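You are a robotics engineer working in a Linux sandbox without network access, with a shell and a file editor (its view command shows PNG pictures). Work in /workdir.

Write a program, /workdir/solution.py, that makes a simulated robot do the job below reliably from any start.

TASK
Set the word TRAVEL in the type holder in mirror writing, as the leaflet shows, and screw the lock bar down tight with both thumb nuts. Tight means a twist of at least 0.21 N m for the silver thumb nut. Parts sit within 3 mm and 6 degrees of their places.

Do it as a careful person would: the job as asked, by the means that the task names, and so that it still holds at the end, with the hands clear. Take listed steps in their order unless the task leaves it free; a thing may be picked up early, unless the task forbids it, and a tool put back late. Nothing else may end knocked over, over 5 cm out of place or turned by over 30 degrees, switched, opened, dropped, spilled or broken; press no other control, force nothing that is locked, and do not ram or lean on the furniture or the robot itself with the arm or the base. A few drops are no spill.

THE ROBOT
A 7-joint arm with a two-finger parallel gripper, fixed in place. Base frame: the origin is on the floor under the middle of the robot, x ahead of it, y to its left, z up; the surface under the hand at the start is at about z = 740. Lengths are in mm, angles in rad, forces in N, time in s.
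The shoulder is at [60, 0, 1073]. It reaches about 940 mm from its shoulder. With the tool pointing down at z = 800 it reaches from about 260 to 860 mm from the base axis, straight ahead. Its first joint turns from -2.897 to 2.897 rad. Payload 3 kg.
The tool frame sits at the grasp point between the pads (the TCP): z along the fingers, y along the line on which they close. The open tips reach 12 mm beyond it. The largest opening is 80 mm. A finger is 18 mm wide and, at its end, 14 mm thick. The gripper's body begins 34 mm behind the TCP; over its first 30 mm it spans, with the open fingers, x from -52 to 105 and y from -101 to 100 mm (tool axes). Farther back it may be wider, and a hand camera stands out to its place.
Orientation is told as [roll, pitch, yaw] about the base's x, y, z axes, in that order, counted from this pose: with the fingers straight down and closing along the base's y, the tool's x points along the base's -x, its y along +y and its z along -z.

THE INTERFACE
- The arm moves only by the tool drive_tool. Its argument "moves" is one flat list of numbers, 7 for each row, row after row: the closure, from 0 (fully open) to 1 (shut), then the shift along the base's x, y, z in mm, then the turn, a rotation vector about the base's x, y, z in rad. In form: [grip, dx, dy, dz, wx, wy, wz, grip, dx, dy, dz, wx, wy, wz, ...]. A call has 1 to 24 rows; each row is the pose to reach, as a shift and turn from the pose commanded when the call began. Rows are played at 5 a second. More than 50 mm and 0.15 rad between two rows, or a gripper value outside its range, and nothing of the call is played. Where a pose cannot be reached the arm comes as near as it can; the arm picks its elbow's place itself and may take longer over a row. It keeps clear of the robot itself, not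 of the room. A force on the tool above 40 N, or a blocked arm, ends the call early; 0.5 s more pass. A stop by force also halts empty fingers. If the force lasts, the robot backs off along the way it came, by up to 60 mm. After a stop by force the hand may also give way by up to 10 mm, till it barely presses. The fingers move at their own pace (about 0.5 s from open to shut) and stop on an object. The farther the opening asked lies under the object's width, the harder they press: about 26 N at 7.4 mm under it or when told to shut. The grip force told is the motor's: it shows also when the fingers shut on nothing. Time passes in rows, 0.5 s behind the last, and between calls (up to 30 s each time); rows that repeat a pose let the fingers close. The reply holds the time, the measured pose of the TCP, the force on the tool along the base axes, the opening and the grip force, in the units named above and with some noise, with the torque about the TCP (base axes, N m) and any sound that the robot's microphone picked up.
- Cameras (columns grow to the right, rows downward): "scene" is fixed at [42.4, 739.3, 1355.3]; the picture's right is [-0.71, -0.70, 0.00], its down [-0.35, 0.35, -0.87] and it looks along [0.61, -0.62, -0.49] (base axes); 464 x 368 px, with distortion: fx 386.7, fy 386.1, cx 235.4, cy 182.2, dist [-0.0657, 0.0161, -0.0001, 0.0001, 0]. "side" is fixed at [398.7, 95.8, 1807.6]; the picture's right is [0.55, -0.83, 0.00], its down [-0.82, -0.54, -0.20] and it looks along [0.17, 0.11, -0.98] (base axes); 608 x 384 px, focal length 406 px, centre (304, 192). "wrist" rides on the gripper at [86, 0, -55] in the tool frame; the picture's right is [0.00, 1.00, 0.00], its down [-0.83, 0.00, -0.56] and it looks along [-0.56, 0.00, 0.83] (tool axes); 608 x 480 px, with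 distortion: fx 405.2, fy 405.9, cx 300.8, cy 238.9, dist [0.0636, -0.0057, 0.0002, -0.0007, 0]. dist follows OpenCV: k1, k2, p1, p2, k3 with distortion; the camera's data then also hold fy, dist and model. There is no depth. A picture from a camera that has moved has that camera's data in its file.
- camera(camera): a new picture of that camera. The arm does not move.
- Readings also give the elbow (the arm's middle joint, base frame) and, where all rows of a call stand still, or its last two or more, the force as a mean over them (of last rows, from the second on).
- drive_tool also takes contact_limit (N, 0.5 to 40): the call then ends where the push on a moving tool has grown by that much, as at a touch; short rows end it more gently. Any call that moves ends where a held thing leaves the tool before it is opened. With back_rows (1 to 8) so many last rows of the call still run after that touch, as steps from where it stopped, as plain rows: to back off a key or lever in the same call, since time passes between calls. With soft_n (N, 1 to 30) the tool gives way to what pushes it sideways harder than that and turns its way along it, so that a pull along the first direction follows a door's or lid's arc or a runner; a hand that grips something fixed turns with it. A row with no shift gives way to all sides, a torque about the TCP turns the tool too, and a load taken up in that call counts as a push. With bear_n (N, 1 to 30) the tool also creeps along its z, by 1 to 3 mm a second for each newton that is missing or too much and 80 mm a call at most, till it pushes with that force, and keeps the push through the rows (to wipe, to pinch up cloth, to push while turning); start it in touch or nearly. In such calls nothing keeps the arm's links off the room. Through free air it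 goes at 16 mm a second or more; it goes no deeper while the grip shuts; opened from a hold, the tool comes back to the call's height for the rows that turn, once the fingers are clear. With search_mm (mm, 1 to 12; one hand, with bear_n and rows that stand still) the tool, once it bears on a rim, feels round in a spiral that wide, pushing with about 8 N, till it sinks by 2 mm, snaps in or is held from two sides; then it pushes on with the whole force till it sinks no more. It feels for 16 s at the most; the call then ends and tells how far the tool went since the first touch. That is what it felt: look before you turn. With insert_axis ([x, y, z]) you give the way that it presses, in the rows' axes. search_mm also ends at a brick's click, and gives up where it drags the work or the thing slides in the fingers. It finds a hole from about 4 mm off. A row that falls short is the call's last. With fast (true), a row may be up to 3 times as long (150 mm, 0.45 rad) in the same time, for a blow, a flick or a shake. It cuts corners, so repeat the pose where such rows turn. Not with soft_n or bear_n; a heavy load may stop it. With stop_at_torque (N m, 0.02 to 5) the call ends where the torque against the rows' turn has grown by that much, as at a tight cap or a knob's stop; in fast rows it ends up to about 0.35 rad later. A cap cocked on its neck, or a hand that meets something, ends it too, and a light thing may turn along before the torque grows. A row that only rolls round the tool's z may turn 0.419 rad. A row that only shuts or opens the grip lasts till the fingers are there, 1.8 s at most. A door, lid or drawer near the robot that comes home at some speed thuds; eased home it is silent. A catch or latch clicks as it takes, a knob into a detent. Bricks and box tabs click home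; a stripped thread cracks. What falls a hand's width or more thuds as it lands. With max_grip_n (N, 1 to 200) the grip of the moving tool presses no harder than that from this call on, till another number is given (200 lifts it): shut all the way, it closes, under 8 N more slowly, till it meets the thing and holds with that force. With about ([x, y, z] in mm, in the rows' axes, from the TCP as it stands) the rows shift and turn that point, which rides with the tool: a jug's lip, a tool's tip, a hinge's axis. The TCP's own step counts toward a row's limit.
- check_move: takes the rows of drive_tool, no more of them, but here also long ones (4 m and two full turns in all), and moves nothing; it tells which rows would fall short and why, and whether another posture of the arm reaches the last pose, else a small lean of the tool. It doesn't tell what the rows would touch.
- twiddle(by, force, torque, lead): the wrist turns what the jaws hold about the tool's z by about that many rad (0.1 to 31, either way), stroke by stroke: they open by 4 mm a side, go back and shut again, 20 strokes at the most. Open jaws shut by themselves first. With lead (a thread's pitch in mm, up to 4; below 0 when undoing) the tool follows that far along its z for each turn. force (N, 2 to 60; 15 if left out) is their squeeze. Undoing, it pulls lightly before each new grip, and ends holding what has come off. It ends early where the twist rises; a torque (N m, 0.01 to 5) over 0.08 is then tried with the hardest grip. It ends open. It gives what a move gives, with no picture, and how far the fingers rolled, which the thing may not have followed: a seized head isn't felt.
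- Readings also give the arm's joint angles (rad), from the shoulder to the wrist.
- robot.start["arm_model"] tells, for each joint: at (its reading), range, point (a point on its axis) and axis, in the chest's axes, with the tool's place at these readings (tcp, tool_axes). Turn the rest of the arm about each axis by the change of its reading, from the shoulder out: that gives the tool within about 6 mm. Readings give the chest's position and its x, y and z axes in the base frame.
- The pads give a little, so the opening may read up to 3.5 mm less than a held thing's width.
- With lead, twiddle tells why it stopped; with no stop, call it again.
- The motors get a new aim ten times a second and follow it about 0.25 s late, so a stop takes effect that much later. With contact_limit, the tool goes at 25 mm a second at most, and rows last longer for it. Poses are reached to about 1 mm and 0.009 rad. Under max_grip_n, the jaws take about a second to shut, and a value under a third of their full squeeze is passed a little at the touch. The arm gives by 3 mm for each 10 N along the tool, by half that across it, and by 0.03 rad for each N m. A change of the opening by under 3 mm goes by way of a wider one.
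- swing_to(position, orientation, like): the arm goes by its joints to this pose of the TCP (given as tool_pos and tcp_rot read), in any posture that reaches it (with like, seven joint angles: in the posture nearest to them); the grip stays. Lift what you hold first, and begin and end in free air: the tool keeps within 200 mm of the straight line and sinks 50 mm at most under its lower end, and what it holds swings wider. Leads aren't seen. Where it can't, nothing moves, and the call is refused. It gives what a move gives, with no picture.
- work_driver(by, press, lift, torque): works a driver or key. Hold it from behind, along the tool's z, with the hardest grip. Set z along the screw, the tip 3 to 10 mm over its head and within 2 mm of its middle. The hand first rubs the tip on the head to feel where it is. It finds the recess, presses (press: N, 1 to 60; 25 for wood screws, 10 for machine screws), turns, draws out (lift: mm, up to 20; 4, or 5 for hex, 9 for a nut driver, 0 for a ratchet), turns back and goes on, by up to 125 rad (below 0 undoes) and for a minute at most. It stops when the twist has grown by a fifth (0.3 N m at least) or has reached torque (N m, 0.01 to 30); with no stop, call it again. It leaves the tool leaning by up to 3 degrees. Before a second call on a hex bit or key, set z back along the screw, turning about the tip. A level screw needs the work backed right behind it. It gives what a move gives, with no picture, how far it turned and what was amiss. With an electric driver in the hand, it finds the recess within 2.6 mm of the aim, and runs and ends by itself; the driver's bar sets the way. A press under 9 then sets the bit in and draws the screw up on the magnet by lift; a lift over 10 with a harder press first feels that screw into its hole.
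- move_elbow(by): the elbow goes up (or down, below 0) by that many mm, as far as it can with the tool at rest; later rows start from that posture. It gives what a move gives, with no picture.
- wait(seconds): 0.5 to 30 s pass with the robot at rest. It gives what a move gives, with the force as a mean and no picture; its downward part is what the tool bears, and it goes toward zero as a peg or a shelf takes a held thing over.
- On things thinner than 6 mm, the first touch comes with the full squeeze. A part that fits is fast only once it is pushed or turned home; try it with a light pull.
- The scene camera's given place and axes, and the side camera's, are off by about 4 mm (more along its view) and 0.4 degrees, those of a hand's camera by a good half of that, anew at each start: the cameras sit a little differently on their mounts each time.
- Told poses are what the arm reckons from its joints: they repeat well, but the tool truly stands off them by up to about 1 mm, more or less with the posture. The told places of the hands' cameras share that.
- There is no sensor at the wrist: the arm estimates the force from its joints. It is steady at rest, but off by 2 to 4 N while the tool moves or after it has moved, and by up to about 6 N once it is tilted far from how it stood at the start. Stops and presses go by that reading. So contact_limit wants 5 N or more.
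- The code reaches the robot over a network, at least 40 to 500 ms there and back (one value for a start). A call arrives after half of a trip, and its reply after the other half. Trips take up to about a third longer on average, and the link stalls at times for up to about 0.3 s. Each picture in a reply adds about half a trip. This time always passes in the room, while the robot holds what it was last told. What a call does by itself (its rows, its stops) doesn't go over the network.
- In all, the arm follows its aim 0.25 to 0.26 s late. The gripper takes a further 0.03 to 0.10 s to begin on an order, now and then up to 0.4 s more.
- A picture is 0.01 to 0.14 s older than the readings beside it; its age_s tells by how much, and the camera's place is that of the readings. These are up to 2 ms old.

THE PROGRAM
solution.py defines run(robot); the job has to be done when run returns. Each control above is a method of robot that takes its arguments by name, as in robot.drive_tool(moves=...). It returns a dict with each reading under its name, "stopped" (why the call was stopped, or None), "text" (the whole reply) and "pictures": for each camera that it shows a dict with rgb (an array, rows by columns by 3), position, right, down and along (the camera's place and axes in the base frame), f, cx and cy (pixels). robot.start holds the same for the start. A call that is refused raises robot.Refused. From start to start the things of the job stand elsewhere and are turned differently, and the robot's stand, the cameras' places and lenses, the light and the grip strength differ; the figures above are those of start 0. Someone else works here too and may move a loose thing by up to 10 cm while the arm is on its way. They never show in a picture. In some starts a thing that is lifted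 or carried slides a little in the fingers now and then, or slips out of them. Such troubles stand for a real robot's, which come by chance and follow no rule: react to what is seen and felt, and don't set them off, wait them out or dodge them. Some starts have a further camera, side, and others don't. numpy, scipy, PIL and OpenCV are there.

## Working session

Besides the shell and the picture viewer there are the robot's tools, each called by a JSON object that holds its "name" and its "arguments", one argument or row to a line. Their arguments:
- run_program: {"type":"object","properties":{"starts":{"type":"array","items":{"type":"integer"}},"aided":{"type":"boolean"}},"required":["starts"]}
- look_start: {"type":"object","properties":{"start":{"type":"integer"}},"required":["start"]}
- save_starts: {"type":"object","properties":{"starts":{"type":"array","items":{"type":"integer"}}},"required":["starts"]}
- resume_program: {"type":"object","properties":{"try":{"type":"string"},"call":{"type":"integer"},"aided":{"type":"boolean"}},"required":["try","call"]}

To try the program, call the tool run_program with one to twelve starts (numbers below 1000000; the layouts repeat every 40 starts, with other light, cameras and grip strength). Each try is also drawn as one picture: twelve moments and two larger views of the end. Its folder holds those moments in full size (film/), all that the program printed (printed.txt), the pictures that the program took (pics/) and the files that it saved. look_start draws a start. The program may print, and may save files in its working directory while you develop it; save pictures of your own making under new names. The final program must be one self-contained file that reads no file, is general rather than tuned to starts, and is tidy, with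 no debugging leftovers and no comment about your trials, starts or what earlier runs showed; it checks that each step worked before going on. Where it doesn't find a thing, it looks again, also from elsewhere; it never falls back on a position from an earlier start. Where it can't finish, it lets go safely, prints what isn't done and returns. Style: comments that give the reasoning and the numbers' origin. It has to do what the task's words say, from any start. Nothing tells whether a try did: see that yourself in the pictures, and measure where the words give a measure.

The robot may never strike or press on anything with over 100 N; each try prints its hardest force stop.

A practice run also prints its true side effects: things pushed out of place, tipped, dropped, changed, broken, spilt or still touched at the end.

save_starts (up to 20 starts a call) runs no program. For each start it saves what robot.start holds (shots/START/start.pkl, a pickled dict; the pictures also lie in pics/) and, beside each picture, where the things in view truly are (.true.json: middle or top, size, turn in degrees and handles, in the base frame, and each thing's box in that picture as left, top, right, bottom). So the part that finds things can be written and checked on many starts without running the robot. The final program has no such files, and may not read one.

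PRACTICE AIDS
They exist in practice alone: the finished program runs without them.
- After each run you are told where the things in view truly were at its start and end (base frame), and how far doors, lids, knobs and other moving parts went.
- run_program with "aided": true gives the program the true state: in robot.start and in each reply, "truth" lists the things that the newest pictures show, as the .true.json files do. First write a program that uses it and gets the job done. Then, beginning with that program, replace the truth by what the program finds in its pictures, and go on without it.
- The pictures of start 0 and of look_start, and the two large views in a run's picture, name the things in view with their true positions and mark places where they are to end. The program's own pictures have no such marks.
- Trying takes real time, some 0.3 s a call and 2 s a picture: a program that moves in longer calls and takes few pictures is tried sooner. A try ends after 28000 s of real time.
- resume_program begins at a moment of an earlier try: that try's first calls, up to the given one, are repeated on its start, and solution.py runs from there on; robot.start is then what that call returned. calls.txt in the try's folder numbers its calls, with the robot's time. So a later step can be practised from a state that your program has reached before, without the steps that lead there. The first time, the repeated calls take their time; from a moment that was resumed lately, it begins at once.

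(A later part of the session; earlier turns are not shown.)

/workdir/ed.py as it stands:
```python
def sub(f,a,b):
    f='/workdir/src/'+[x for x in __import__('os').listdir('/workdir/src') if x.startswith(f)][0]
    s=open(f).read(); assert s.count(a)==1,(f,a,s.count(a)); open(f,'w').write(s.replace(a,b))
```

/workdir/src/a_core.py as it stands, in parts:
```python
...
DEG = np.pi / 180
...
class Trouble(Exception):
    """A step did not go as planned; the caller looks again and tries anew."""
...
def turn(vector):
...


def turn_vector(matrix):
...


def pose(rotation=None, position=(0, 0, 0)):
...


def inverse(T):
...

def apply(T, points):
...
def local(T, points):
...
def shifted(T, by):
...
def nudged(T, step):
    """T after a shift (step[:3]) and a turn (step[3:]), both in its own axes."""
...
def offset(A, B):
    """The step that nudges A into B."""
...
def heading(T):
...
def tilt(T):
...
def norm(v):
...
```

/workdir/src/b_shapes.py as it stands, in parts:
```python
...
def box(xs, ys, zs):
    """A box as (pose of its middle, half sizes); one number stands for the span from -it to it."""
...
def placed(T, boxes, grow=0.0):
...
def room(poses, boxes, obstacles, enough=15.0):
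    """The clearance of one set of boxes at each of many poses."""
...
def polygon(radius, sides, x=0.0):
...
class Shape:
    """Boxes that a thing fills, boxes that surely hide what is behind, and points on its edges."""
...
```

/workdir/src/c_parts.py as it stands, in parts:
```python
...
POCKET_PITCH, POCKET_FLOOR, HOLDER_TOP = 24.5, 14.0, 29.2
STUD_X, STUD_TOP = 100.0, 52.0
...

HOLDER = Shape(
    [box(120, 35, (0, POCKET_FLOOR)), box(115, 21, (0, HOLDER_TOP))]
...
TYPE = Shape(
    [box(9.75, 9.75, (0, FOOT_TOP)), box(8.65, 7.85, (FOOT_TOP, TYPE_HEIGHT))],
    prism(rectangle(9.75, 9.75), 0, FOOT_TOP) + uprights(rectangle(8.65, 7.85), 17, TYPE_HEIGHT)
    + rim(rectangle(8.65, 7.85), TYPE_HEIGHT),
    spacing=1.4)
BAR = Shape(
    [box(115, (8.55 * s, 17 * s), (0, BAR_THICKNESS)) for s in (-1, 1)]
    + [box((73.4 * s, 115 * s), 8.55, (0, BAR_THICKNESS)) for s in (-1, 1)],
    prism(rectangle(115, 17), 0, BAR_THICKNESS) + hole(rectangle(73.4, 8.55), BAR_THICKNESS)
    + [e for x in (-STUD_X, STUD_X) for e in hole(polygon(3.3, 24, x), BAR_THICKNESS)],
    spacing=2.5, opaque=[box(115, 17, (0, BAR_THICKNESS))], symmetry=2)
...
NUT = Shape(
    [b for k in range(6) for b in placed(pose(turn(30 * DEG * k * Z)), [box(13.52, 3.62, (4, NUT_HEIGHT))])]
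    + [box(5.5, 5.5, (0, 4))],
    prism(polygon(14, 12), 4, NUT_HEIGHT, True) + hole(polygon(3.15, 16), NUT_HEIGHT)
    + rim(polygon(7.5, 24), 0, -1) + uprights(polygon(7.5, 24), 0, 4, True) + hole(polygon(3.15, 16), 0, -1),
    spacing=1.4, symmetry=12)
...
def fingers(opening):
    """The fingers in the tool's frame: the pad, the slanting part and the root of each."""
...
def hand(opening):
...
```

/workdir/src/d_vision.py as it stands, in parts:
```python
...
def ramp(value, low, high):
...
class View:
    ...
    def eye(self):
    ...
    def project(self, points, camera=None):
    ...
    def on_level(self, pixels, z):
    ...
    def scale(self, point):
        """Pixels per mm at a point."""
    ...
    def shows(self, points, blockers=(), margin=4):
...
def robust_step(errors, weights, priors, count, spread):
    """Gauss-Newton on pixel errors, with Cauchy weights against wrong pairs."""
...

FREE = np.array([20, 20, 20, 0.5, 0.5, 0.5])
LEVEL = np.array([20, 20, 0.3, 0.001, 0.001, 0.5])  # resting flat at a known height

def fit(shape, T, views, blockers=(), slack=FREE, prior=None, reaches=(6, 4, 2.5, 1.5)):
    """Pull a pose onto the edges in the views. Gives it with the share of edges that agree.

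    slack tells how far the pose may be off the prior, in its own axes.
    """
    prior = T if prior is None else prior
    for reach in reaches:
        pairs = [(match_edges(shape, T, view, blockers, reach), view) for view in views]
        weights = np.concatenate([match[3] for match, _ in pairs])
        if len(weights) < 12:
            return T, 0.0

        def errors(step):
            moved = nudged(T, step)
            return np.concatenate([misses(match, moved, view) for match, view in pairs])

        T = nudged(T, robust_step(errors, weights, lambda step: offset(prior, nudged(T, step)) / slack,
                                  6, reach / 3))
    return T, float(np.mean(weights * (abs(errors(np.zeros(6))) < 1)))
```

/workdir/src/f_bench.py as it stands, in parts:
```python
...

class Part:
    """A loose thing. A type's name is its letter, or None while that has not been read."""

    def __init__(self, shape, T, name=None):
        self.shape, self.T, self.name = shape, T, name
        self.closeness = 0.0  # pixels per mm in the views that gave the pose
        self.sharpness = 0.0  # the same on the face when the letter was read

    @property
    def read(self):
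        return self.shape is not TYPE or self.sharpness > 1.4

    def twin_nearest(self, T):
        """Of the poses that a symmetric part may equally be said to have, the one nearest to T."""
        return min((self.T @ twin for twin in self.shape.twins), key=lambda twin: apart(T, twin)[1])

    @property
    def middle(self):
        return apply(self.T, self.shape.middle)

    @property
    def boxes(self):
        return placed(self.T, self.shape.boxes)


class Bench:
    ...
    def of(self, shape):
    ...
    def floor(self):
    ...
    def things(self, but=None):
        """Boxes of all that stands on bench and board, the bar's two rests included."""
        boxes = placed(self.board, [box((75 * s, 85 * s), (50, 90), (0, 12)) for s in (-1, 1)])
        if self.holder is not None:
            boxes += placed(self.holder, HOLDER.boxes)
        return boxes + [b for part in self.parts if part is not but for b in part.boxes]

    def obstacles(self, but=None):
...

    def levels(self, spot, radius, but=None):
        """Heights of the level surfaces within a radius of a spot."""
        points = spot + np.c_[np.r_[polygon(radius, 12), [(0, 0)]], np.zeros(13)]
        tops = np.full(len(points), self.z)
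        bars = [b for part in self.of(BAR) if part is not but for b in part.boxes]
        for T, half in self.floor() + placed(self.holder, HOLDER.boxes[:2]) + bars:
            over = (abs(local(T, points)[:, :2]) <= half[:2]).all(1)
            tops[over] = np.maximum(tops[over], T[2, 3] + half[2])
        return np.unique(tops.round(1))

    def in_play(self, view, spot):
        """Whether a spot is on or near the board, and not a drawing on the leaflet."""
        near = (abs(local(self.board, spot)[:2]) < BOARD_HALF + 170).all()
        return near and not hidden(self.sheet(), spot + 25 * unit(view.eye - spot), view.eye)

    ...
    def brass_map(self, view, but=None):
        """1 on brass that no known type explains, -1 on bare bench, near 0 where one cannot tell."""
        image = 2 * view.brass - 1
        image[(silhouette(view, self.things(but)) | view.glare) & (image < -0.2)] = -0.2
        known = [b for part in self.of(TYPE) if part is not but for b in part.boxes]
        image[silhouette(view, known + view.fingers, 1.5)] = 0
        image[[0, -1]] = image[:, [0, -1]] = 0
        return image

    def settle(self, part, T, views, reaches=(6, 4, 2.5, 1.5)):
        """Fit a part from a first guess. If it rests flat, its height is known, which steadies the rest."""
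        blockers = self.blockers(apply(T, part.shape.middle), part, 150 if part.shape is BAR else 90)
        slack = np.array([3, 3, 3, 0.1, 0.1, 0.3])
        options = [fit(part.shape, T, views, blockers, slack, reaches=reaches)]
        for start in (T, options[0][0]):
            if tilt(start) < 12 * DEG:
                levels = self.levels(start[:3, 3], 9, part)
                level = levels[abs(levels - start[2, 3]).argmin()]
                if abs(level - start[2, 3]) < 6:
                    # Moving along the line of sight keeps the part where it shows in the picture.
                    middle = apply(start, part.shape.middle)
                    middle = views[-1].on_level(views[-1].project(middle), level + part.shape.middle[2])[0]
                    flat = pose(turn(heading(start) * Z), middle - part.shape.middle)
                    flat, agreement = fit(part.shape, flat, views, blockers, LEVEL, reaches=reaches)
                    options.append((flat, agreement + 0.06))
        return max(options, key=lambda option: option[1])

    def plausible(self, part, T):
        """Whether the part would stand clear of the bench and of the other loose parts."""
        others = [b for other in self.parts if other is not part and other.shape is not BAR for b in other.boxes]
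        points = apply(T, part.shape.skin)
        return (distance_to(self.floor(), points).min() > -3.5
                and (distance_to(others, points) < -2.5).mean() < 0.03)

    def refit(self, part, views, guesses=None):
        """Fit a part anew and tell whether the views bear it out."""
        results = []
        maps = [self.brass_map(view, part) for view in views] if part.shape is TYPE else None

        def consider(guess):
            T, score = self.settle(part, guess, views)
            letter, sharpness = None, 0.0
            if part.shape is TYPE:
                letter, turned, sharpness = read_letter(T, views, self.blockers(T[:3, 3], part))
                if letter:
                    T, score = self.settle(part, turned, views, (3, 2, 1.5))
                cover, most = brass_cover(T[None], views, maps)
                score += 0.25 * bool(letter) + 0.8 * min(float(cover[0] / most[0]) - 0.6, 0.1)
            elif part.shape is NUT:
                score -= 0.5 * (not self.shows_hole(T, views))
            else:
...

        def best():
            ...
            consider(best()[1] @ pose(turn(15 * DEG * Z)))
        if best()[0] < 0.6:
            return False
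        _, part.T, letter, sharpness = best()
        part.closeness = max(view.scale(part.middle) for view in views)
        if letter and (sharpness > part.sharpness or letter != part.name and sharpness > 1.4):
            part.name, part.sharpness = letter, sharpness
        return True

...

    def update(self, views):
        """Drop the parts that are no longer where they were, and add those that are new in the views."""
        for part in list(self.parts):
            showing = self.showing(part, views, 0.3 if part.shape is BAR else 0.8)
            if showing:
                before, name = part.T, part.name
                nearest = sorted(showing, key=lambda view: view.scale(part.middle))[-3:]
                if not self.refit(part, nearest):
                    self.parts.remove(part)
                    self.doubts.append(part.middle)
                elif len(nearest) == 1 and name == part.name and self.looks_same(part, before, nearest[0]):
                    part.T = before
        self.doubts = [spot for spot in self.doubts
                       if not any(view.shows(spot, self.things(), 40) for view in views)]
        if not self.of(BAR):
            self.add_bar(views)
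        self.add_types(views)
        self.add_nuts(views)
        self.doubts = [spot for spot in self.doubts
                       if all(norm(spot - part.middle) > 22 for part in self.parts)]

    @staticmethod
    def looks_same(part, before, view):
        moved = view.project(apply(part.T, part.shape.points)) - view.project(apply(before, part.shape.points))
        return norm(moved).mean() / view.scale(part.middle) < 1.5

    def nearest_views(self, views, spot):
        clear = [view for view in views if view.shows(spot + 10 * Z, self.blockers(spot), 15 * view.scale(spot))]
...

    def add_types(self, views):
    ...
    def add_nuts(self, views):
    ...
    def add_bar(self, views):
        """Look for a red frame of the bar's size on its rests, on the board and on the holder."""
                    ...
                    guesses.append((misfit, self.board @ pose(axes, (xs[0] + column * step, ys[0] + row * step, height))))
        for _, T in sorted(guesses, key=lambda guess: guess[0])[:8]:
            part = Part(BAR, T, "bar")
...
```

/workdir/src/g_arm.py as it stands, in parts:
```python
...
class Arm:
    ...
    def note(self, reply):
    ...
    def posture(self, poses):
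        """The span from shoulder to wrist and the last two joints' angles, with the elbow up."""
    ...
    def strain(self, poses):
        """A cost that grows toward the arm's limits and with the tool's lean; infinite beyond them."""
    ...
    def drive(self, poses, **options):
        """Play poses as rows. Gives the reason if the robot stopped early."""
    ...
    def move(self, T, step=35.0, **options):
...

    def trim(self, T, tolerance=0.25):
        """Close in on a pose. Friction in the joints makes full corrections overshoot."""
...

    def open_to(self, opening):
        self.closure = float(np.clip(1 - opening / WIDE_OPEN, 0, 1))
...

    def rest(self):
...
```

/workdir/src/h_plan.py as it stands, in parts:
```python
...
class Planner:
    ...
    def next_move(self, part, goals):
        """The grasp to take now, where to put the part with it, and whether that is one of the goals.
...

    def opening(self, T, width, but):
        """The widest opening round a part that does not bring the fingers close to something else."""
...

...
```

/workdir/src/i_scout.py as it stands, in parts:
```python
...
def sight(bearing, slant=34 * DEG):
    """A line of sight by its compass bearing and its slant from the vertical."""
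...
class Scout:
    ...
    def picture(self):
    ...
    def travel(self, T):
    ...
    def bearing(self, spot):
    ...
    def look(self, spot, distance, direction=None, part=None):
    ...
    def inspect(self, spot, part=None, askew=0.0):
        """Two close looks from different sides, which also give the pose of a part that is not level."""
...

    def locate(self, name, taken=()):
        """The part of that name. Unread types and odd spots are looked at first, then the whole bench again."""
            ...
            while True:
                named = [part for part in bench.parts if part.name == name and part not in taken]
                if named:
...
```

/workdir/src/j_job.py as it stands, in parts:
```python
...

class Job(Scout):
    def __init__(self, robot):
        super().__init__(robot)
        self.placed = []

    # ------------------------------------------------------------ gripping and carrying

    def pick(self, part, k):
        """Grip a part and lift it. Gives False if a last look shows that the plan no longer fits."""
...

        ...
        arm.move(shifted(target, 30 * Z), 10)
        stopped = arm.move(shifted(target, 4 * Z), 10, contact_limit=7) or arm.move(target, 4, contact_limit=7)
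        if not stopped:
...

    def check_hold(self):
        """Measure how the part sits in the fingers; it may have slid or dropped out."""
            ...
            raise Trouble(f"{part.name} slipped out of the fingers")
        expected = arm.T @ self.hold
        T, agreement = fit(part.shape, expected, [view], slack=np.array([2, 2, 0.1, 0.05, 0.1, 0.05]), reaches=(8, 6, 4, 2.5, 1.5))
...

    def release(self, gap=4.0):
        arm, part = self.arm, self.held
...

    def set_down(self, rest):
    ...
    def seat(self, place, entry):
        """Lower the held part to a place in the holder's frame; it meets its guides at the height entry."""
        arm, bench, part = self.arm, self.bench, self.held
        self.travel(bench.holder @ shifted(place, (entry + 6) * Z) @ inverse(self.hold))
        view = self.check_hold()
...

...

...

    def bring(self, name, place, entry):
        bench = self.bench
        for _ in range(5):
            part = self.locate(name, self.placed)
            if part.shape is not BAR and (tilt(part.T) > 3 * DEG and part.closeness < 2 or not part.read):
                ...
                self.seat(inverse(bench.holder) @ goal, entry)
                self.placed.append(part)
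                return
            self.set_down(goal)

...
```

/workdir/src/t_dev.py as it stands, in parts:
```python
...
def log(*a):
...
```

View /workdir/v/a.png

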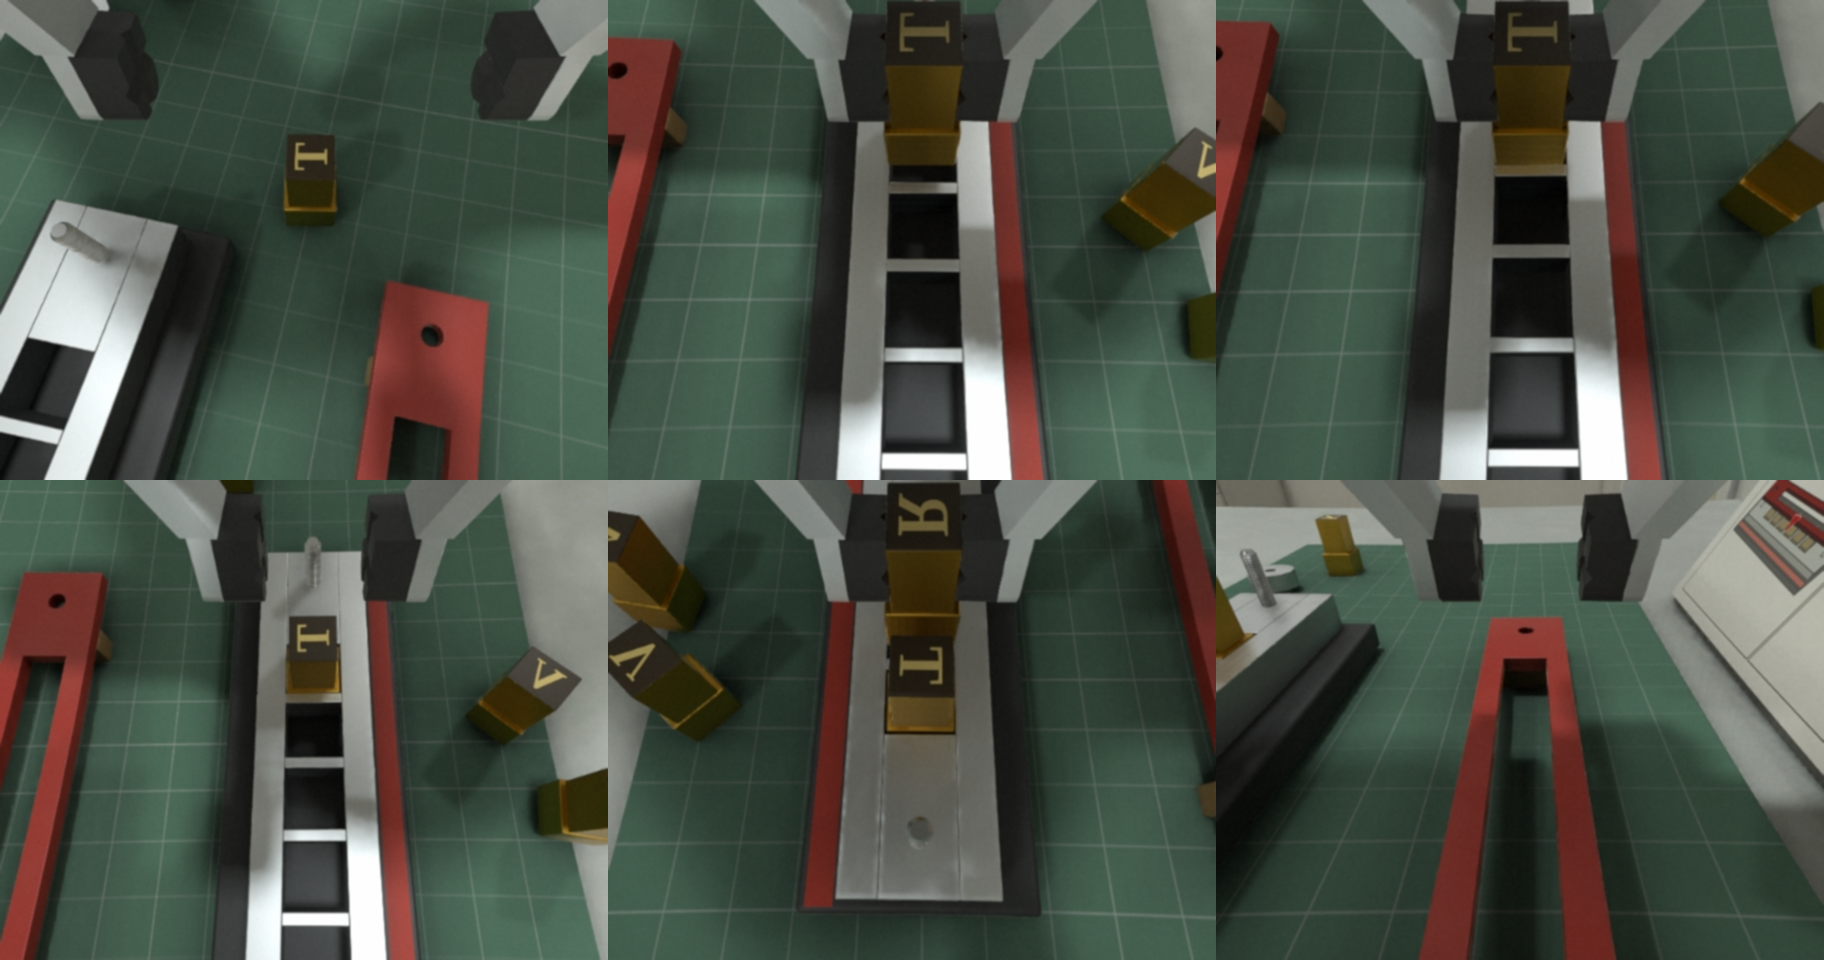

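```bash
cd /workdir && python3 - <<'E'
from ed import sub
sub('d_','''def fit(shape, T, views, blockers=(), slack=FREE, prior=None, reaches=(6, 4, 2.5, 1.5)):
    """Pull a pose onto the edges in the views. Gives it with the share of edges that agree.

    slack tells how far the pose may be off the prior, in its own axes.
    """
    prior = T if prior is None else prior
''','''def fit(shape, T, views, blockers=(), slack=FREE, prior=None, axes=np.eye(3), reaches=(6, 4, 2.5, 1.5)):
    """Pull a pose onto the edges in the views. Gives it with the share of edges that agree.

    slack tells how far the pose may shift along and turn about the axes, away from the prior.
    """
    prior = T if prior is None else prior

    def strayed(step):
        return drift(shape, prior, nudged(T, step), axes) / slack

''')
sub('d_','''robust_step(errors, weights, lambda step: offset(prior, nudged(T, step)) / slack,
                                  6, reach / 3))''','''robust_step(errors, weights, strayed, 6, reach / 3))''')
sub('d_','''(abs(errors(np.zeros(6))) < 1)))''','''ramp(-abs(errors(np.zeros(6))), -1.6, -0.4)))''')
sub('d_','''FREE = np.array(''','''def drift(shape, A, B, axes=np.eye(3)):
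    """How a shape's middle shifts and how it turns from pose A to pose B, in the given axes."""
    shift = apply(B, shape.middle) - apply(A, shape.middle)
    return np.r_[shift @ axes, turn_vector(B[:3, :3] @ A[:3, :3].T) @ axes]


FREE = np.array(''')
sub('f_','''        """Boxes of all that stands on bench and board, the bar's two rests included."""
        boxes = placed(self.board, [box((75 * s, 85 * s), (50, 90), (0, 12)) for s in (-1, 1)])
''','''        """Boxes of all that stands on bench and board."""
        boxes = placed(self.board, BAR_RESTS)
''')
sub('c_','''HOLDER = Shape(''','''BAR_RESTS = [box((75 * s, 85 * s), (50, 90), (0, 12)) for s in (-1, 1)]  # two blocks fixed to the board
HOLDER = Shape(''')
s=open('src/f_bench.py').read()
a=s.index('    def levels('); b=s.index('    def in_play')
s=s[:a]+'''    def tops(self, points, but=None):
        """The height of the level surface under each point."""
        tops = np.full(len(points), self.z)
        bars = [b for part in self.of(BAR) if part is not but for b in part.boxes]
        for T, half in self.floor() + placed(self.board, BAR_RESTS) + placed(self.holder, HOLDER.boxes[:2]) + bars:
            over = (abs(local(T, points)[:, :2]) <= half[:2]).all(1)
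            tops[over] = np.maximum(tops[over], T[2, 3] + half[2])
        return tops

    def levels(self, spot, radius, but=None):
        """Heights of the level surfaces within a radius of a spot."""
        tops = self.tops(spot + np.c_[np.r_[polygon(radius, 12), [(0, 0)]], np.zeros(13)], but)
        if (abs(local(self.holder, spot)[:2]) < (3 * POCKET_PITCH, radius)).all():
            tops = np.r_[tops, self.holder[2, 3] + POCKET_FLOOR]
        return np.unique(tops.round(1))

'''+s[b:]
a=s.index('    def settle('); b=s.index('    def plausible')
s=s[:a]+'''    def settle(self, part, T, views, slack, reaches=(6, 4, 2.5, 1.5)):
        """Fit a part from a first guess. If it rests flat, its height is known, which steadies the rest."""
        shape = part.shape
        blockers = self.blockers(apply(T, shape.middle), part, 150 if shape is BAR else 90)
        free, agreement = fit(shape, T, views, blockers, slack, reaches=reaches)
        # A part that is all but level and does not rest on a level surface would have to float.
        options = [(free, agreement - 0.15 * (tilt(free) < 5 * DEG))]
        for start in (T, free):
            if tilt(start) < 12 * DEG:
                levels = self.levels(start[:3, 3], 9, part)
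                level = levels[abs(levels - start[2, 3]).argmin()]
                if shape is BAR:
                    level = self.tops(apply(start, shape.skin), part).max()
                if abs(level - start[2, 3]) < (14 if shape is BAR else 6):
                    # Moving along the line of sight keeps the part where it shows in the picture.
                    pixel = views[-1].project(apply(start, shape.middle))
                    middle = views[-1].on_level(pixel, level + shape.middle[2])[0]
                    flat = pose(turn(heading(start) * Z), middle - shape.middle)
                    flat, agreement = fit(shape, flat, views, blockers, LEVEL, reaches=reaches)
                    options.append((flat, agreement + 0.06))
        return max(options, key=lambda option: option[1])

'''+s[b:]
a=s.index('    def update('); b=s.index('    def nearest_views')
s=s[:a]+'''    def update(self, views):
        """Drop the parts that are no longer where they were, and add those that are new in the views."""
        for part in [part for part in self.parts if part.place is None]:
            showing = self.showing(part, views, 0.45 if part.shape is BAR else 0.7)
            if showing and not self.refit(part, sorted(showing, key=lambda view: view.scale(part.middle))[-3:]):
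                self.parts.remove(part)
                self.doubts.append(part.middle)
        self.doubts = [spot for spot in self.doubts
                       if not any(view.shows(spot, self.things(), 40) for view in views)]
        if not self.of(BAR):
            self.add_bar(views)
        self.add_types(views)
        self.add_nuts(views)
        self.doubts = [spot for spot in self.doubts
                       if all(norm(spot - part.middle) > 22 for part in self.parts)]

    def move_holder(self, T):
        """The holder stands loose on the board, and what has been put in place goes along with it."""
        self.holder = T
        for part in self.parts:
            if part.place is not None:
                part.T = T @ part.place

'''+s[b:]
a=s.index('        for _, T in sorted(guesses, key=lambda guess: guess[0])[:8]:')
s=s[:a]+'''        guesses = [T for _, T in sorted(guesses, key=lambda guess: guess[0])[:6]]
        if guesses:
            part = Part(BAR, guesses[0], "bar")
            near = self.showing(part, views, 0.4)[-4:]
            if near and self.refit(part, near, [fit(BAR, T, near, (), LEVEL, reaches=(12, 8))[0] for T in guesses]):
                self.parts.append(part)
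'''
open('src/f_bench.py','w').write(s)
sub('f_','''        maps = [self.brass_map(view, part) for view in views] if part.shape is TYPE else None
''','''        maps = [self.brass_map(view, part) for view in views] if part.shape is TYPE else None
        # One view tells height and tilt poorly, so a known part keeps them.
        slack = LEVEL if guesses is None and len(views) == 1 else np.array([3, 3, 3, 0.1, 0.1, 0.3])
''')
sub('f_','self.settle(part, guess, views)','self.settle(part, guess, views, slack)')
sub('f_','self.settle(part, turned, views, (3, 2, 1.5))','self.settle(part, turned, views, slack, (3, 2, 1.5))')
sub('f_','''        if best()[0] < 0.6:
            return False
        _, part.T, letter, sharpness = best()
        part.closeness = max(view.scale(part.middle) for view in views)
        if letter and (sharpness > part.sharpness or letter != part.name and sharpness > 1.4):
            part.name, part.sharpness = letter, sharpness
''','''        score, T, letter, sharpness = best()
        if score < 0.55:
            return False
        closeness = max(view.scale(T[:3, 3]) for view in views)
        if letter and sharpness > min(part.sharpness, LEGIBLE):
            part.name, part.sharpness, part.T = letter, sharpness, T
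        if closeness > min(part.closeness, 1.8):
            part.closeness, part.T = closeness, T
''')
sub('f_','''        self.sharpness = 0.0  # the same on the face when the letter was read
''','''        self.sharpness = 0.0  # the same on the face when the letter was read
        self.place = None  # its pose in the holder's frame, once it has been put there
''')
sub('f_','self.sharpness > 1.4','self.sharpness > LEGIBLE')
sub('f_','''class Part:''','''LEGIBLE = 1.4  # pixels per mm on a face from which E and F cannot be mixed up


class Part:''')
sub('f_','known + view.fingers, 1.5','known + view.fingers + placed(self.board, BAR_RESTS), 1.5')
s=open('src/g_arm.py').read()
a=s.index('    def trim('); b=s.index('    def open_to')
s=s[:a]+'''    def ease(self, T, step=10.0, gain=0.5, **options):
        """Go to a pose's height and part of the way across: the joints' friction makes small corrections overshoot."""
        aim = nudged(self.T, gain * offset(self.T, T))
        aim[2, 3] = T[2, 3]
        return self.move(aim, step, **options)

'''+s[b:]
s=s.replace(', 16)',', 24)').replace('k + 16','k + 24')
open('src/g_arm.py','w').write(s)
s=open('src/j_job.py').read()
a=s.index('        expected = arm.T @ self.hold'); b=s.index('    def release')
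s=s[:a]+'''        shape, expected, axes = part.shape, arm.T @ self.hold, arm.T[:3, :3]
        blockers = self.bench.blockers(expected[:3, 3])
        # The pads let a part slide along x and z and pitch; the pair of them may stand 2 mm to one side.
        loose, tight = np.array([3, 3, 3, 0.005, 0.1, 0.005]), np.array([0.25, 3, 0.25, 0.005, 0.004, 0.005])
        view.fingers = placed(arm.T, fingers(arm.opening + 5))
        fits = []
        for x, z, pitch in SLIDES:
            guess = nudged(arm.T, np.array([x, 0, z, 0, pitch, 0])) @ self.hold
            fits.append(fit(shape, guess, [view], blockers, loose, axes=axes, reaches=(9, 6, 4, 2.5, 1.5)))
            if len(fits) in (1, 15) and max(agreement for _, agreement in fits) > (0.8 if len(fits) == 1 else 0.65):
                break
        T, first = max(fits, key=lambda f: f[1])
        moved = drift(shape, expected, T, axes)
        slid = norm(moved[[0, 2]]) > 1.5 or abs(moved[4]) > 3 * DEG
        view.fingers = placed(arm.T @ pose(None, local(arm.T, apply(T, shape.middle)) * Y), fingers(arm.opening + 1.5))
        T, agreement = fit(shape, T, [view], blockers, loose if slid else tight, T if slid else expected, axes, (3, 2, 1.5))
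        log("hold", drift(shape, expected, T, axes), round(agreement, 2), "first", moved, round(first, 2), len(fits), "opening", arm.opening)
        self.hold = inverse(arm.T) @ T
        view.fingers = placed(np.eye(4), view.fingers + placed(T, shape.boxes), 1.0)
        return view

'''+s[b:]
s=s.replace('''class Job(Scout):
    def __init__(self, robot):
        super().__init__(robot)
        self.placed = []

''','''# Starting points for finding a part that has slid in the fingers, the smallest slides first.
SLIDES = sorted(itertools.product((0, -4, 4, -8, 8), (0, 3, 6, 9), np.array([0, -10, 10, -22, 22]) * DEG),
                key=lambda slide: norm(np.multiply(slide, (1, 1, 25))))


class Job(Scout):
''')
s=s.replace('''arm.move(shifted(target, 4 * Z), 10, contact_limit=7) or arm.move(target, 4, contact_limit=7)''','''arm.ease(shifted(target, 10 * Z), contact_limit=7) or arm.ease(target, 3, contact_limit=7)''')
a=s.index('        self.travel(bench.holder @ shifted(place, (entry + 6)'); b=s.index('    def bring')
s=s[:a]+'''        self.travel(bench.holder @ shifted(place, (STUD_TOP + 10 - place[2, 3]) * Z) @ inverse(self.hold))
        view = self.check_hold()
        others = [b for other in bench.parts for b in placed(other.T, other.shape.boxes, 0.7)]
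        holder, agreement = fit(HOLDER, bench.holder, [view], others, np.array([2, 2, 0.3, 0.0005, 0.0005, 0.02]))
        log("holder", offset(bench.holder, holder), agreement)
        bench.move_holder(holder)

        def at(height):
            return holder @ shifted(place, height * Z) @ inverse(self.hold)

        arm.move(at(STUD_TOP + 6 - place[2, 3]), 10)
        arm.ease(at(entry + 6), contact_limit=6)
        arm.ease(at(entry + 2), 2, contact_limit=6)
        log(" off", offset(at(entry + 2), arm.T))
        if part.shape is NUT:
            stopped = arm.ease(at(entry - 8), 0.5, contact_limit=5)
            log(" down", offset(at(entry), arm.T))
            self.picture()
            for _ in range(10):
                reply = arm.note(self.robot.twiddle(by=31, torque=0.3, lead=1.0))
                log(" tw", offset(at(0), arm.T))
                self.picture()
                if offset(at(0), arm.T)[2] > -1:
                    break
            arm.closure = 1 - arm.opening / 80
            self.release(1)
        else:
            stopped = arm.ease(at(-2), 1.2, contact_limit=5)
            log(" down", offset(at(0), arm.T))
            if arm.T[2, 3] - at(0)[2, 3] > 4:
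                self.picture()
                arm.drive([arm.T] * 5, bear_n=8, search_mm=3, insert_axis=[0, 0, -1])
                log(" search", offset(at(0), arm.T))
            self.release()
        bench.update([self.picture()])
        log("placed", offset(holder @ place, part.T), part in bench.parts)
        part.place = place
        if part not in bench.parts:
            bench.parts.append(part)

'''+s[b:]
s=s.replace('self.locate(name, self.placed)','self.locate(name)').replace('                self.placed.append(part)\n','')
open('src/j_job.py','w').write(s)
sub('i_','def locate(self, name, taken=()):','def locate(self, name):')
sub('i_','part not in taken','part.place is None')
E
./build.sh dev
```

```text
1635 solution.py
```

{"name": "run_program", "arguments": {
  "starts": [1],
  "aided": true
}}

```text
start 1: the program ran to its end; ended at 158 s after 84 calls; force stops 0; side effects: none; picture: runs/008_start1/film.png
truly, at the start (base frame, mm): brass letter v type middle [585.0, 118.0, 769.0], turned 137.0 degrees; brass letter e type middle [741.0, 491.0, 769.0], turned -81.0 degrees; brass letter t type middle [724.0, 315.0, 769.0], turned 102.0 degrees; brass letter a type middle [566.0, 160.0, 769.0], turned -99.0 degrees; brass letter l type middle [616.0, -146.0, 769.0], turned 175.0 degrees; brass letter r type middle [838.0, 208.0, 769.0], turned -22.0 degrees; lock bar middle [775.0, 170.0, 765.0], turned -90.0 degrees; silver thumb nut middle [605.0, 376.0, 757.0], turned -158.0 degrees; silver thumb nut middle [796.0, -98.0, 757.0], turned 34.0 degrees; brass letter f type middle [705.0, -20.0, 769.0], turned -90.0 degrees
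truly, at the end (base frame, mm): brass letter v type middle [585.0, 118.0, 769.0], turned 137.0 degrees; brass letter e type middle [741.0, 491.0, 769.0], turned -81.0 degrees; brass letter t type middle [505.0, 245.0, 750.0], turned 0.0 degrees; brass letter a type middle [566.0, 160.0, 769.0], turned -99.0 degrees; brass letter l type middle [616.0, -146.0, 769.0], turned 175.0 degrees; brass letter r type middle [838.0, 208.0, 769.0], turned -22.0 degrees; lock bar middle [775.0, 170.0, 765.0], turned -90.0 degrees; silver thumb nut middle [605.0, 376.0, 757.0], turned -158.0 degrees; silver thumb nut middle [796.0, -98.0, 757.0], turned 34.0 degrees; type holder middle [665.0, 170.0, 776.0], turned -90.0 degrees; green project board middle [705.0, 170.0, 751.0], turned -90.0 degrees; brass letter k type middle [635.0, 420.0, 769.0], turned -90.0 degrees; brass letter f type middle [705.0, -20.0, 769.0], turned -90.0 degrees; journal title leaflet middle [970.0, 170.0, 873.0], turned -90.0 degrees
^^^^^^^^^^^^^^^^^^^^^^^^^^^^^^^^^^^^^^^
  File "solution.py", line 1599, in g
    try: r = f(self, *a, **k)
             ~^^^^^^^^^^^^^^^
  File "solution.py", line 1323, in travel
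    raise Trouble(f"the hand did not get there ({stopped or 'out of reach'})")
<run_path>.Trouble: the hand did not get there (stopped in row 8: the held thing left the tool; the commanded pose is now the measured one)
```

```bash
cd /workdir && cut -c1-900 runs/008_start1/log.txt | sed -n 14,40p; tail -22 runs/008_start1/moves.txt | cut -c1-140
```

```text
 pic 11 #37
 pic 12 #40
 update [5, 6, 7, 8, 9, 10, 11, 12] 6.4s ['+bar@[775.4 169.5 764.1] t0 y90 s0.0', '+T@[724.3 314.5 768. ] t0 y103 s1.9', '+F@[705.5 -20.2 768.5] t0 y-89 s1.9', '+None@[585.  117.5 768.6] t0 y136 s0.0', '+A@[566.4 159.6 768.3] t0 y-98 s1.6', '+E@[741.1 490.2 768.4] t0 y-80 s1.3', '+K@[635.1 419.2 768.4] t0 y-90 s1.1', '+L@[ 616.3 -146.4  768.6] t0 y173 s1.0', '+R@[838.  207.5 768.3] t0 y-23 s1.0', '+nut@[605.2 375.3 756.6] t0 y156 s0.0', '+nut@[796.4 -98.3 756.3] t0 y-132 s0.0'] [] doubts [array([754.,  93., 764.])]
plan 0.0s T@[724.3 314.5 768. ] t0 y103 s1.9 k 109 final at [ 0.   0.  31.5] lean 15->15 cost 0.2 [666.289   0.958  -1.261]
 pic 13 #43
 update [13] 0.4s ['+None@[798.1 338.1 768.2] t0 y110 s0.0'] ['-T@[724.3 314.5 768. ] t0 y103 s1.9'] doubts [array([754.,  93., 764.])]
inspect
 pic 14 #47
 pic 15 #50
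 update [14, 15] 0.4s ['V@[585.5 117.7 768.5] t0 y137 s2.1', 'A@[566.5 159.5 768.6] t0 y-99 s2.8'] [] doubts [array([754.,  93., 764.])]
inspect
 pic 16 #53
 pic 17 #56
 update [16, 17] 0.2s ['R@[838.1 207.7 768.6] t0 y-23 s1.0', 'T@[797.8 337.9 768.5] t0 y110 s2.0'] [] doubts [array([754.,  93., 764.])]
plan 1.9s T@[797.8 337.9 768.5] t0 y110 s2.0 k 310 REST [506. 290. 740.] t0 at [ 0.   0.  31.5] lean 15->15 cost 0.2 [682.808   0.639  -3.054]
 pic 18 #60
 update [18] 0.1s ['T@[798.1 337.9 768.5] t0 y110 s2.6'] [] doubts [array([754.,  93., 764.])]
 pic 19 #70
hold [-1.715 -0.579  0.605  0.003  0.07  -0.   ] 0.81 first [-1.798 -0.581  0.691  0.002  0.072  0.   ] 0.8 15 opening 16.8
 update [19] 0.0s [] [] doubts [array([754.,  93., 764.])]
plan 0.0s T@[505.8 290.  758.1] t0 y0 s2.6 k 501 final at [ 0.   0.  31.5] lean 0->0 cost 0.1 [454.875   0.376  -2.566]
 pic 20 #77
 update [20] 0.1s ['T@[505.6 290.1 758.6] t0 y0 s2.4'] [] doubts [array([754.,  93., 764.])]
  #84 drive_tool {} | stopped in row 8: the held thing left the tool; the commanded pose is now the measured one | time: 158.0 ; tool_pos: [544.0, 245.1, 844.9] ; ft_force: [-0.2, -2.5, -0.5] ; torque: [0.2, -0.02, 0.06] ; gripper_width: 0.0 ; grasp_force: 16.7
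TROUBLE in travel the hand did not get there (stopped in row 8: the held thing left the tool; the commanded pose is now the measured one)
Traceback (most recent call last):
  File "solution.py", line 1632, in run
61 drive_tool {} 116.8 [797.7, 337.8, 831.3] [-0.002, 0.267, -2.793] [-0.3, -1.8, -1.4] [0.12, 0.04, 0.03] 31.2 0.1 [0.051, 1.141, 0.611, 1.
62 drive_tool {} 118.1 [798.2, 337.8, 810.8] [0.0, 0.258, -2.791] [-0.9, -1.0, -0.6] [0.07, -0.01, 0.06] 31.2 0.0 [0.066, 1.182, 0.597, 1.1,
63 drive_tool {'contact_limit': 7} 119.7 [797.9, 337.7, 790.5] [0.0, 0.258, -2.791] [-1.5, -2.1, -0.3] [0.15, -0.11, 0.17] 31.2 0.1 [0.079, 
64 drive_tool {'contact_limit': 7} 121.4 [798.6, 337.7, 781.5] [-0.002, 0.265, -2.793] [-0.8, -1.3, -1.6] [0.2, 0.13, -0.03] 31.2 0.1 [0.082
65 drive_tool {} 122.7 [798.7, 337.9, 781.7] [-0.003, 0.267, -2.792] [-1.9, -1.2, 0.1] [0.11, -0.1, -0.05] 16.8 21.2 [0.082, 1.237, 0.578, 1
66 drive_tool {} 124.3 [798.2, 338.2, 806.4] [-0.003, 0.267, -2.792] [-0.3, -1.3, -2.3] [0.14, -0.11, 0.05] 16.8 21.2 [0.068, 1.187, 0.59, 1
67 drive_tool {} 129.9 [560.0, 297.6, 845.4] [0.03, 0.204, 1.927] [-0.8, -2.2, -1.3] [0.29, 0.0, 0.27] 16.8 21.3 [0.171, 0.515, 0.419, 2.016
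68 drive_tool {} 132.3 [505.7, 289.9, 801.3] [0.005, 0.265, 1.574] [-1.3, -0.4, -0.9] [0.07, 0.02, 0.09] 16.8 21.1 [0.269, 0.52, 0.347, 2.12
69 wait {'seconds': 0.5} 133.6 [505.8, 289.9, 801.5] [0.003, 0.265, 1.574] [-0.9, -0.5, -0.7] [0.24, 0.08, 0.15] 16.8 21.3 [0.269, 0.518, 0.
71 drive_tool {} 135.5 [505.4, 285.9, 778.0] [-0.003, 0.195, 1.566] [-1.3, -1.5, -0.4] [0.28, -0.07, 0.17] 16.8 21.3 [0.244, 0.555, 0.333, 2
72 drive_tool {'contact_limit': 5} 137.5 [505.1, 287.1, 772.2] [0.002, 0.201, 1.574] [-0.3, -0.7, -1.2] [0.12, 0.02, 0.32] 16.8 21.3 [0.251,
73 drive_tool {} 138.8 [505.2, 287.1, 772.2] [0.002, 0.201, 1.574] [-1.0, -0.4, -0.7] [-0.05, 0.06, 0.39] 25.0 0.1 [0.251, 0.572, 0.33, 2.14
74 drive_tool {} 140.6 [505.2, 287.2, 821.6] [0.002, 0.199, 1.573] [-0.2, -1.3, -1.1] [0.13, -0.06, 0.08] 25.0 0.2 [0.209, 0.454, 0.386, 2.1
75 drive_tool {} 145.4 [505.3, 290.4, 820.8] [0.004, -0.002, -3.137] [0.1, -1.9, 0.1] [0.09, -0.14, 0.12] 25.0 0.2 [-0.169, 0.527, 0.702, 2.
76 wait {'seconds': 0.5} 146.7 [505.3, 290.5, 820.9] [0.004, -0.002, -3.137] [0.1, -2.0, 0.0] [-0.01, -0.1, 0.12] 25.0 0.0 [-0.169, 0.527, 0
78 drive_tool {} 148.5 [505.3, 290.5, 820.9] [0.004, -0.002, -3.137] [0.3, -1.6, 0.1] [0.0, -0.04, 0.09] 30.0 0.0 [-0.169, 0.527, 0.702, 2.2
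79 drive_tool {} 149.7 [506.2, 290.7, 801.7] [0.004, -0.002, -3.137] [-0.2, -2.2, -1.1] [0.14, 0.12, 0.1] 30.0 0.0 [-0.134, 0.572, 0.656, 2.
80 drive_tool {'contact_limit': 7} 151.3 [505.8, 289.8, 780.7] [-0.002, 0.002, -3.136] [-0.3, -2.4, -0.6] [0.38, 0.08, 0.08] 30.0 0.0 [-0.09
81 drive_tool {'contact_limit': 7} 152.8 [505.2, 289.5, 771.4] [-0.002, 0.003, -3.136] [0.2, -0.8, 0.0] [0.18, 0.15, 0.08] 30.0 0.1 [-0.082,
82 drive_tool {} 154.2 [505.3, 289.5, 771.6] [-0.002, 0.003, -3.136] [0.7, -0.5, 0.3] [0.12, 0.17, 0.11] 15.8 20.6 [-0.082, 0.637, 0.586, 2.
83 drive_tool {} 155.8 [505.2, 290.0, 796.5] [-0.002, 0.003, -3.136] [0.5, -0.7, -3.6] [0.02, 0.31, 0.05] 15.8 21.0 [-0.127, 0.579, 0.644, 2
84 drive_tool {} 158.0 [544.0, 245.1, 844.9] [0.0, -0.003, 2.756] [-0.2, -2.5, -0.5] [0.2, -0.02, 0.06] 0.0 16.7 [-0.229, 0.464, 0.674, 2.22
```

```bash
cd /workdir && cat src/j_job.py
```

```text
# ---------------------------------------------------------------- the job

# Starting points for finding a part that has slid in the fingers, the smallest slides first.
SLIDES = sorted(itertools.product((0, -4, 4, -8, 8), (0, 3, 6, 9), np.array([0, -10, 10, -22, 22]) * DEG),
                key=lambda slide: norm(np.multiply(slide, (1, 1, 25))))


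class Job(Scout):
    # ------------------------------------------------------------ gripping and carrying

    def pick(self, part, k):
        """Grip a part and lift it. Gives False if a last look shows that the plan no longer fits."""
        arm, bench, grasps = self.arm, self.bench, GRASPS[part.shape]
        planned, name, width = part.T, part.name, grasps.widths[k]
        self.travel(shifted(planned @ grasps.poses[k], 50 * Z))
        bench.update([self.picture()])
        if part not in bench.parts or part.name != name:
            return False
        part.T = part.twin_nearest(planned)
        distance, angle = apart(planned, part.T)
        if distance > 5 or angle > 8 * DEG or not np.isfinite(self.planner.grasp_costs(part, part.T)[k]):
            return False

        target = part.T @ grasps.poses[k]
        arm.open_to(self.planner.opening(target, width, part))
        arm.move(shifted(target, 30 * Z), 10)
        stopped = arm.ease(shifted(target, 10 * Z), contact_limit=7) or arm.ease(target, 3, contact_limit=7)
        if not stopped:
            arm.open_to(0)
        if stopped or not width - 6 < arm.opening < width + 3:
            self.planner.failures.append(target)
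            raise Trouble(f"the grip on {name} failed")
        bench.parts.remove(part)
        self.held, self.hold = part, inverse(arm.T) @ part.T
        if arm.move(shifted(arm.T, 25 * Z), 8):
            raise Trouble(f"{name} does not come free")
        return True

    def check_hold(self):
        """Measure how the part sits in the fingers; it may have slid or dropped out."""
        arm, part = self.arm, self.held
        view = self.picture()
        if arm.opening < 3:
            raise Trouble(f"{part.name} slipped out of the fingers")
        shape, expected, axes = part.shape, arm.T @ self.hold, arm.T[:3, :3]
        blockers = self.bench.blockers(expected[:3, 3])
        # The pads let a part slide along x and z and pitch; the pair of them may stand 2 mm to one side.
        loose, tight = np.array([3, 3, 3, 0.005, 0.1, 0.005]), np.array([0.25, 3, 0.25, 0.005, 0.004, 0.005])
        view.fingers = placed(arm.T, fingers(arm.opening + 5))
        fits = []
        for x, z, pitch in SLIDES:
            guess = nudged(arm.T, np.array([x, 0, z, 0, pitch, 0])) @ self.hold
            fits.append(fit(shape, guess, [view], blockers, loose, axes=axes, reaches=(9, 6, 4, 2.5, 1.5)))
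            if len(fits) in (1, 15) and max(agreement for _, agreement in fits) > (0.8 if len(fits) == 1 else 0.65):
                break
        T, first = max(fits, key=lambda f: f[1])
        moved = drift(shape, expected, T, axes)
        slid = norm(moved[[0, 2]]) > 1.5 or abs(moved[4]) > 3 * DEG
        view.fingers = placed(arm.T @ pose(None, local(arm.T, apply(T, shape.middle)) * Y), fingers(arm.opening + 1.5))
        T, agreement = fit(shape, T, [view], blockers, loose if slid else tight, T if slid else expected, axes, (3, 2, 1.5))
        log("hold", drift(shape, expected, T, axes), round(agreement, 2), "first", moved, round(first, 2), len(fits), "opening", arm.opening)
        self.hold = inverse(arm.T) @ T
        view.fingers = placed(np.eye(4), view.fingers + placed(T, shape.boxes), 1.0)
        return view

    def release(self, gap=4.0):
        arm, part = self.arm, self.held
        part.T = arm.T @ self.hold
        arm.open_to(arm.opening + 2 * gap)
        self.bench.parts.append(part)
        self.held = None
        arm.move(shifted(arm.T, 50 * Z), 10)

    def set_down(self, rest):
        arm = self.arm
        self.travel(shifted(rest @ inverse(self.hold), 30 * Z))
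        self.bench.update([self.check_hold()])
        target = rest @ inverse(self.hold)
        arm.move(shifted(target, 5 * Z), 10)
        arm.move(shifted(target, -0.5 * Z), 1, contact_limit=5)
        self.release()

    def seat(self, place, entry):
        """Lower the held part to a place in the holder's frame; it meets its guides at the height entry."""
        arm, bench, part = self.arm, self.bench, self.held
        self.travel(bench.holder @ shifted(place, (STUD_TOP + 10 - place[2, 3]) * Z) @ inverse(self.hold))
        view = self.check_hold()
        others = [b for other in bench.parts for b in placed(other.T, other.shape.boxes, 0.7)]
        holder, agreement = fit(HOLDER, bench.holder, [view], others, np.array([2, 2, 0.3, 0.0005, 0.0005, 0.02]))
        log("holder", offset(bench.holder, holder), agreement)
        bench.move_holder(holder)

        def at(height):
            return holder @ shifted(place, height * Z) @ inverse(self.hold)

        arm.move(at(STUD_TOP + 6 - place[2, 3]), 10)
        arm.ease(at(entry + 6), contact_limit=6)
        arm.ease(at(entry + 2), 2, contact_limit=6)
        log(" off", offset(at(entry + 2), arm.T))
        if part.shape is NUT:
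            stopped = arm.ease(at(entry - 8), 0.5, contact_limit=5)
            log(" down", offset(at(entry), arm.T))
            self.picture()
            for _ in range(10):
                reply = arm.note(self.robot.twiddle(by=31, torque=0.3, lead=1.0))
                log(" tw", offset(at(0), arm.T))
                self.picture()
                if offset(at(0), arm.T)[2] > -1:
                    break
            arm.closure = 1 - arm.opening / 80
            self.release(1)
        else:
            stopped = arm.ease(at(-2), 1.2, contact_limit=5)
            log(" down", offset(at(0), arm.T))
            if arm.T[2, 3] - at(0)[2, 3] > 4:
                self.picture()
                arm.drive([arm.T] * 5, bear_n=8, search_mm=3, insert_axis=[0, 0, -1])
                log(" search", offset(at(0), arm.T))
            self.release()
        bench.update([self.picture()])
        log("placed", offset(holder @ place, part.T), part in bench.parts)
        part.place = place
        if part not in bench.parts:
            bench.parts.append(part)

    def bring(self, name, place, entry):
        bench = self.bench
        for _ in range(5):
            part = self.locate(name)
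            if part.shape is not BAR and (tilt(part.T) > 3 * DEG and part.closeness < 2 or not part.read):
                self.inspect(part.middle, part)
                if part not in bench.parts or part.name != name:
                    continue
            places = [place @ twin for twin in part.shape.twins]
            goals = [bench.holder @ T for T in places]
            move = self.planner.next_move(part, goals)
            if move is None:
                raise Trouble("no grasp")
            k, goal, final = move
            if not self.pick(part, k):
                continue
            if final:
                self.seat(inverse(bench.holder) @ goal, entry)
                return
            self.set_down(goal)

    def work(self):
        self.find_bench()
        self.survey()
        for k, letter in enumerate(WORD):
            self.bring(letter, pose(None, ((2.5 - k) * POCKET_PITCH, 0, POCKET_FLOOR)), HOLDER_TOP - POCKET_FLOOR)
        self.bring("bar", pose(None, HOLDER_TOP * Z), STUD_TOP - HOLDER_TOP)
        for x in (STUD_X, -STUD_X):
            self.bring("nut", pose(None, (x, 0, HOLDER_TOP + BAR_THICKNESS)), STUD_TOP - HOLDER_TOP - BAR_THICKNESS)


def run(robot):
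    Job(robot).work()
```

```bash
cd /workdir && python3 - <<'E'
from ed import sub
sub('h_','''    def opening(self, T, width, but):''','''    def rest_for(self, part, hold):
        """Where a part that is already in the fingers is most easily set down."""
        rests = self.rests(part)
        tools = rests @ inverse(hold)
        costs = self.arm.strain(tools) + abs(self.arm.posture(tools)[2] - self.arm.posture(self.arm.T)[2])
        raised = [shifted(T, 3 * Z) for T in tools]
        costs[room(raised, hand(self.arm.opening + 8), self.bench.floor() + self.bench.obstacles()) < 1] = np.inf
        if not np.isfinite(costs).any():
            raise Trouble(f"there is no spot to set {part.name} down")
        return rests[costs.argmin()]

    def opening(self, T, width, but):''')
s=open('src/j_job.py').read()
a=s.index('    def bring'); b=s.index('    def work')
s=s[:a]+'''    def recover(self):
        """Get the hand clear and empty after a step that went wrong, and see what lies below it."""
        arm = self.arm
        if self.held and arm.opening < 3:
            self.held = None
        if not self.held:
            arm.open_to(arm.opening + 6)
        below = np.r_[arm.T[:2, 3], self.bench.board[2, 3]]
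        arm.move(shifted(arm.T, max(0.0, below[2] + 100 - arm.T[2, 3]) * Z), 10)
        if self.held:
            self.set_down(self.planner.rest_for(self.held, self.hold))
        self.bench.update([self.look(below, 240, sight(self.bearing(below) + side * DEG)) for side in (-40, 20)])

    def advance(self, name, place, entry):
        """Take a part one step nearer to its place. Gives True once it is there."""
        bench = self.bench
        part = self.locate(name)
        if part.shape is not BAR and (tilt(part.T) > 3 * DEG and part.closeness < 2 or not part.read):
            self.inspect(part.middle, part)
            if part not in bench.parts or part.name != name:
                return False
        goals = [bench.holder @ place @ twin for twin in part.shape.twins]
        move = self.planner.next_move(part, goals)
        if move is None:
            raise Trouble(f"there is no way to grip {name}")
        k, goal, final = move
        if not self.pick(part, k):
            return False
        if final:
            self.seat(inverse(bench.holder) @ goal, entry)
        else:
            self.set_down(goal)
        return final

    def bring(self, name, place, entry):
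        upset = False
        for _ in range(12):
            try:
                if upset:
                    self.recover()
                upset = False
                if self.advance(name, place, entry):
                    return
            except Missing:
                raise
            except Trouble:
                upset = True
        raise Trouble(f"{name} could not be put in its place")

'''+s[b:]
open('src/j_job.py','w').write(s)
E
./build.sh dev
```

```text
1674 solution.py
```

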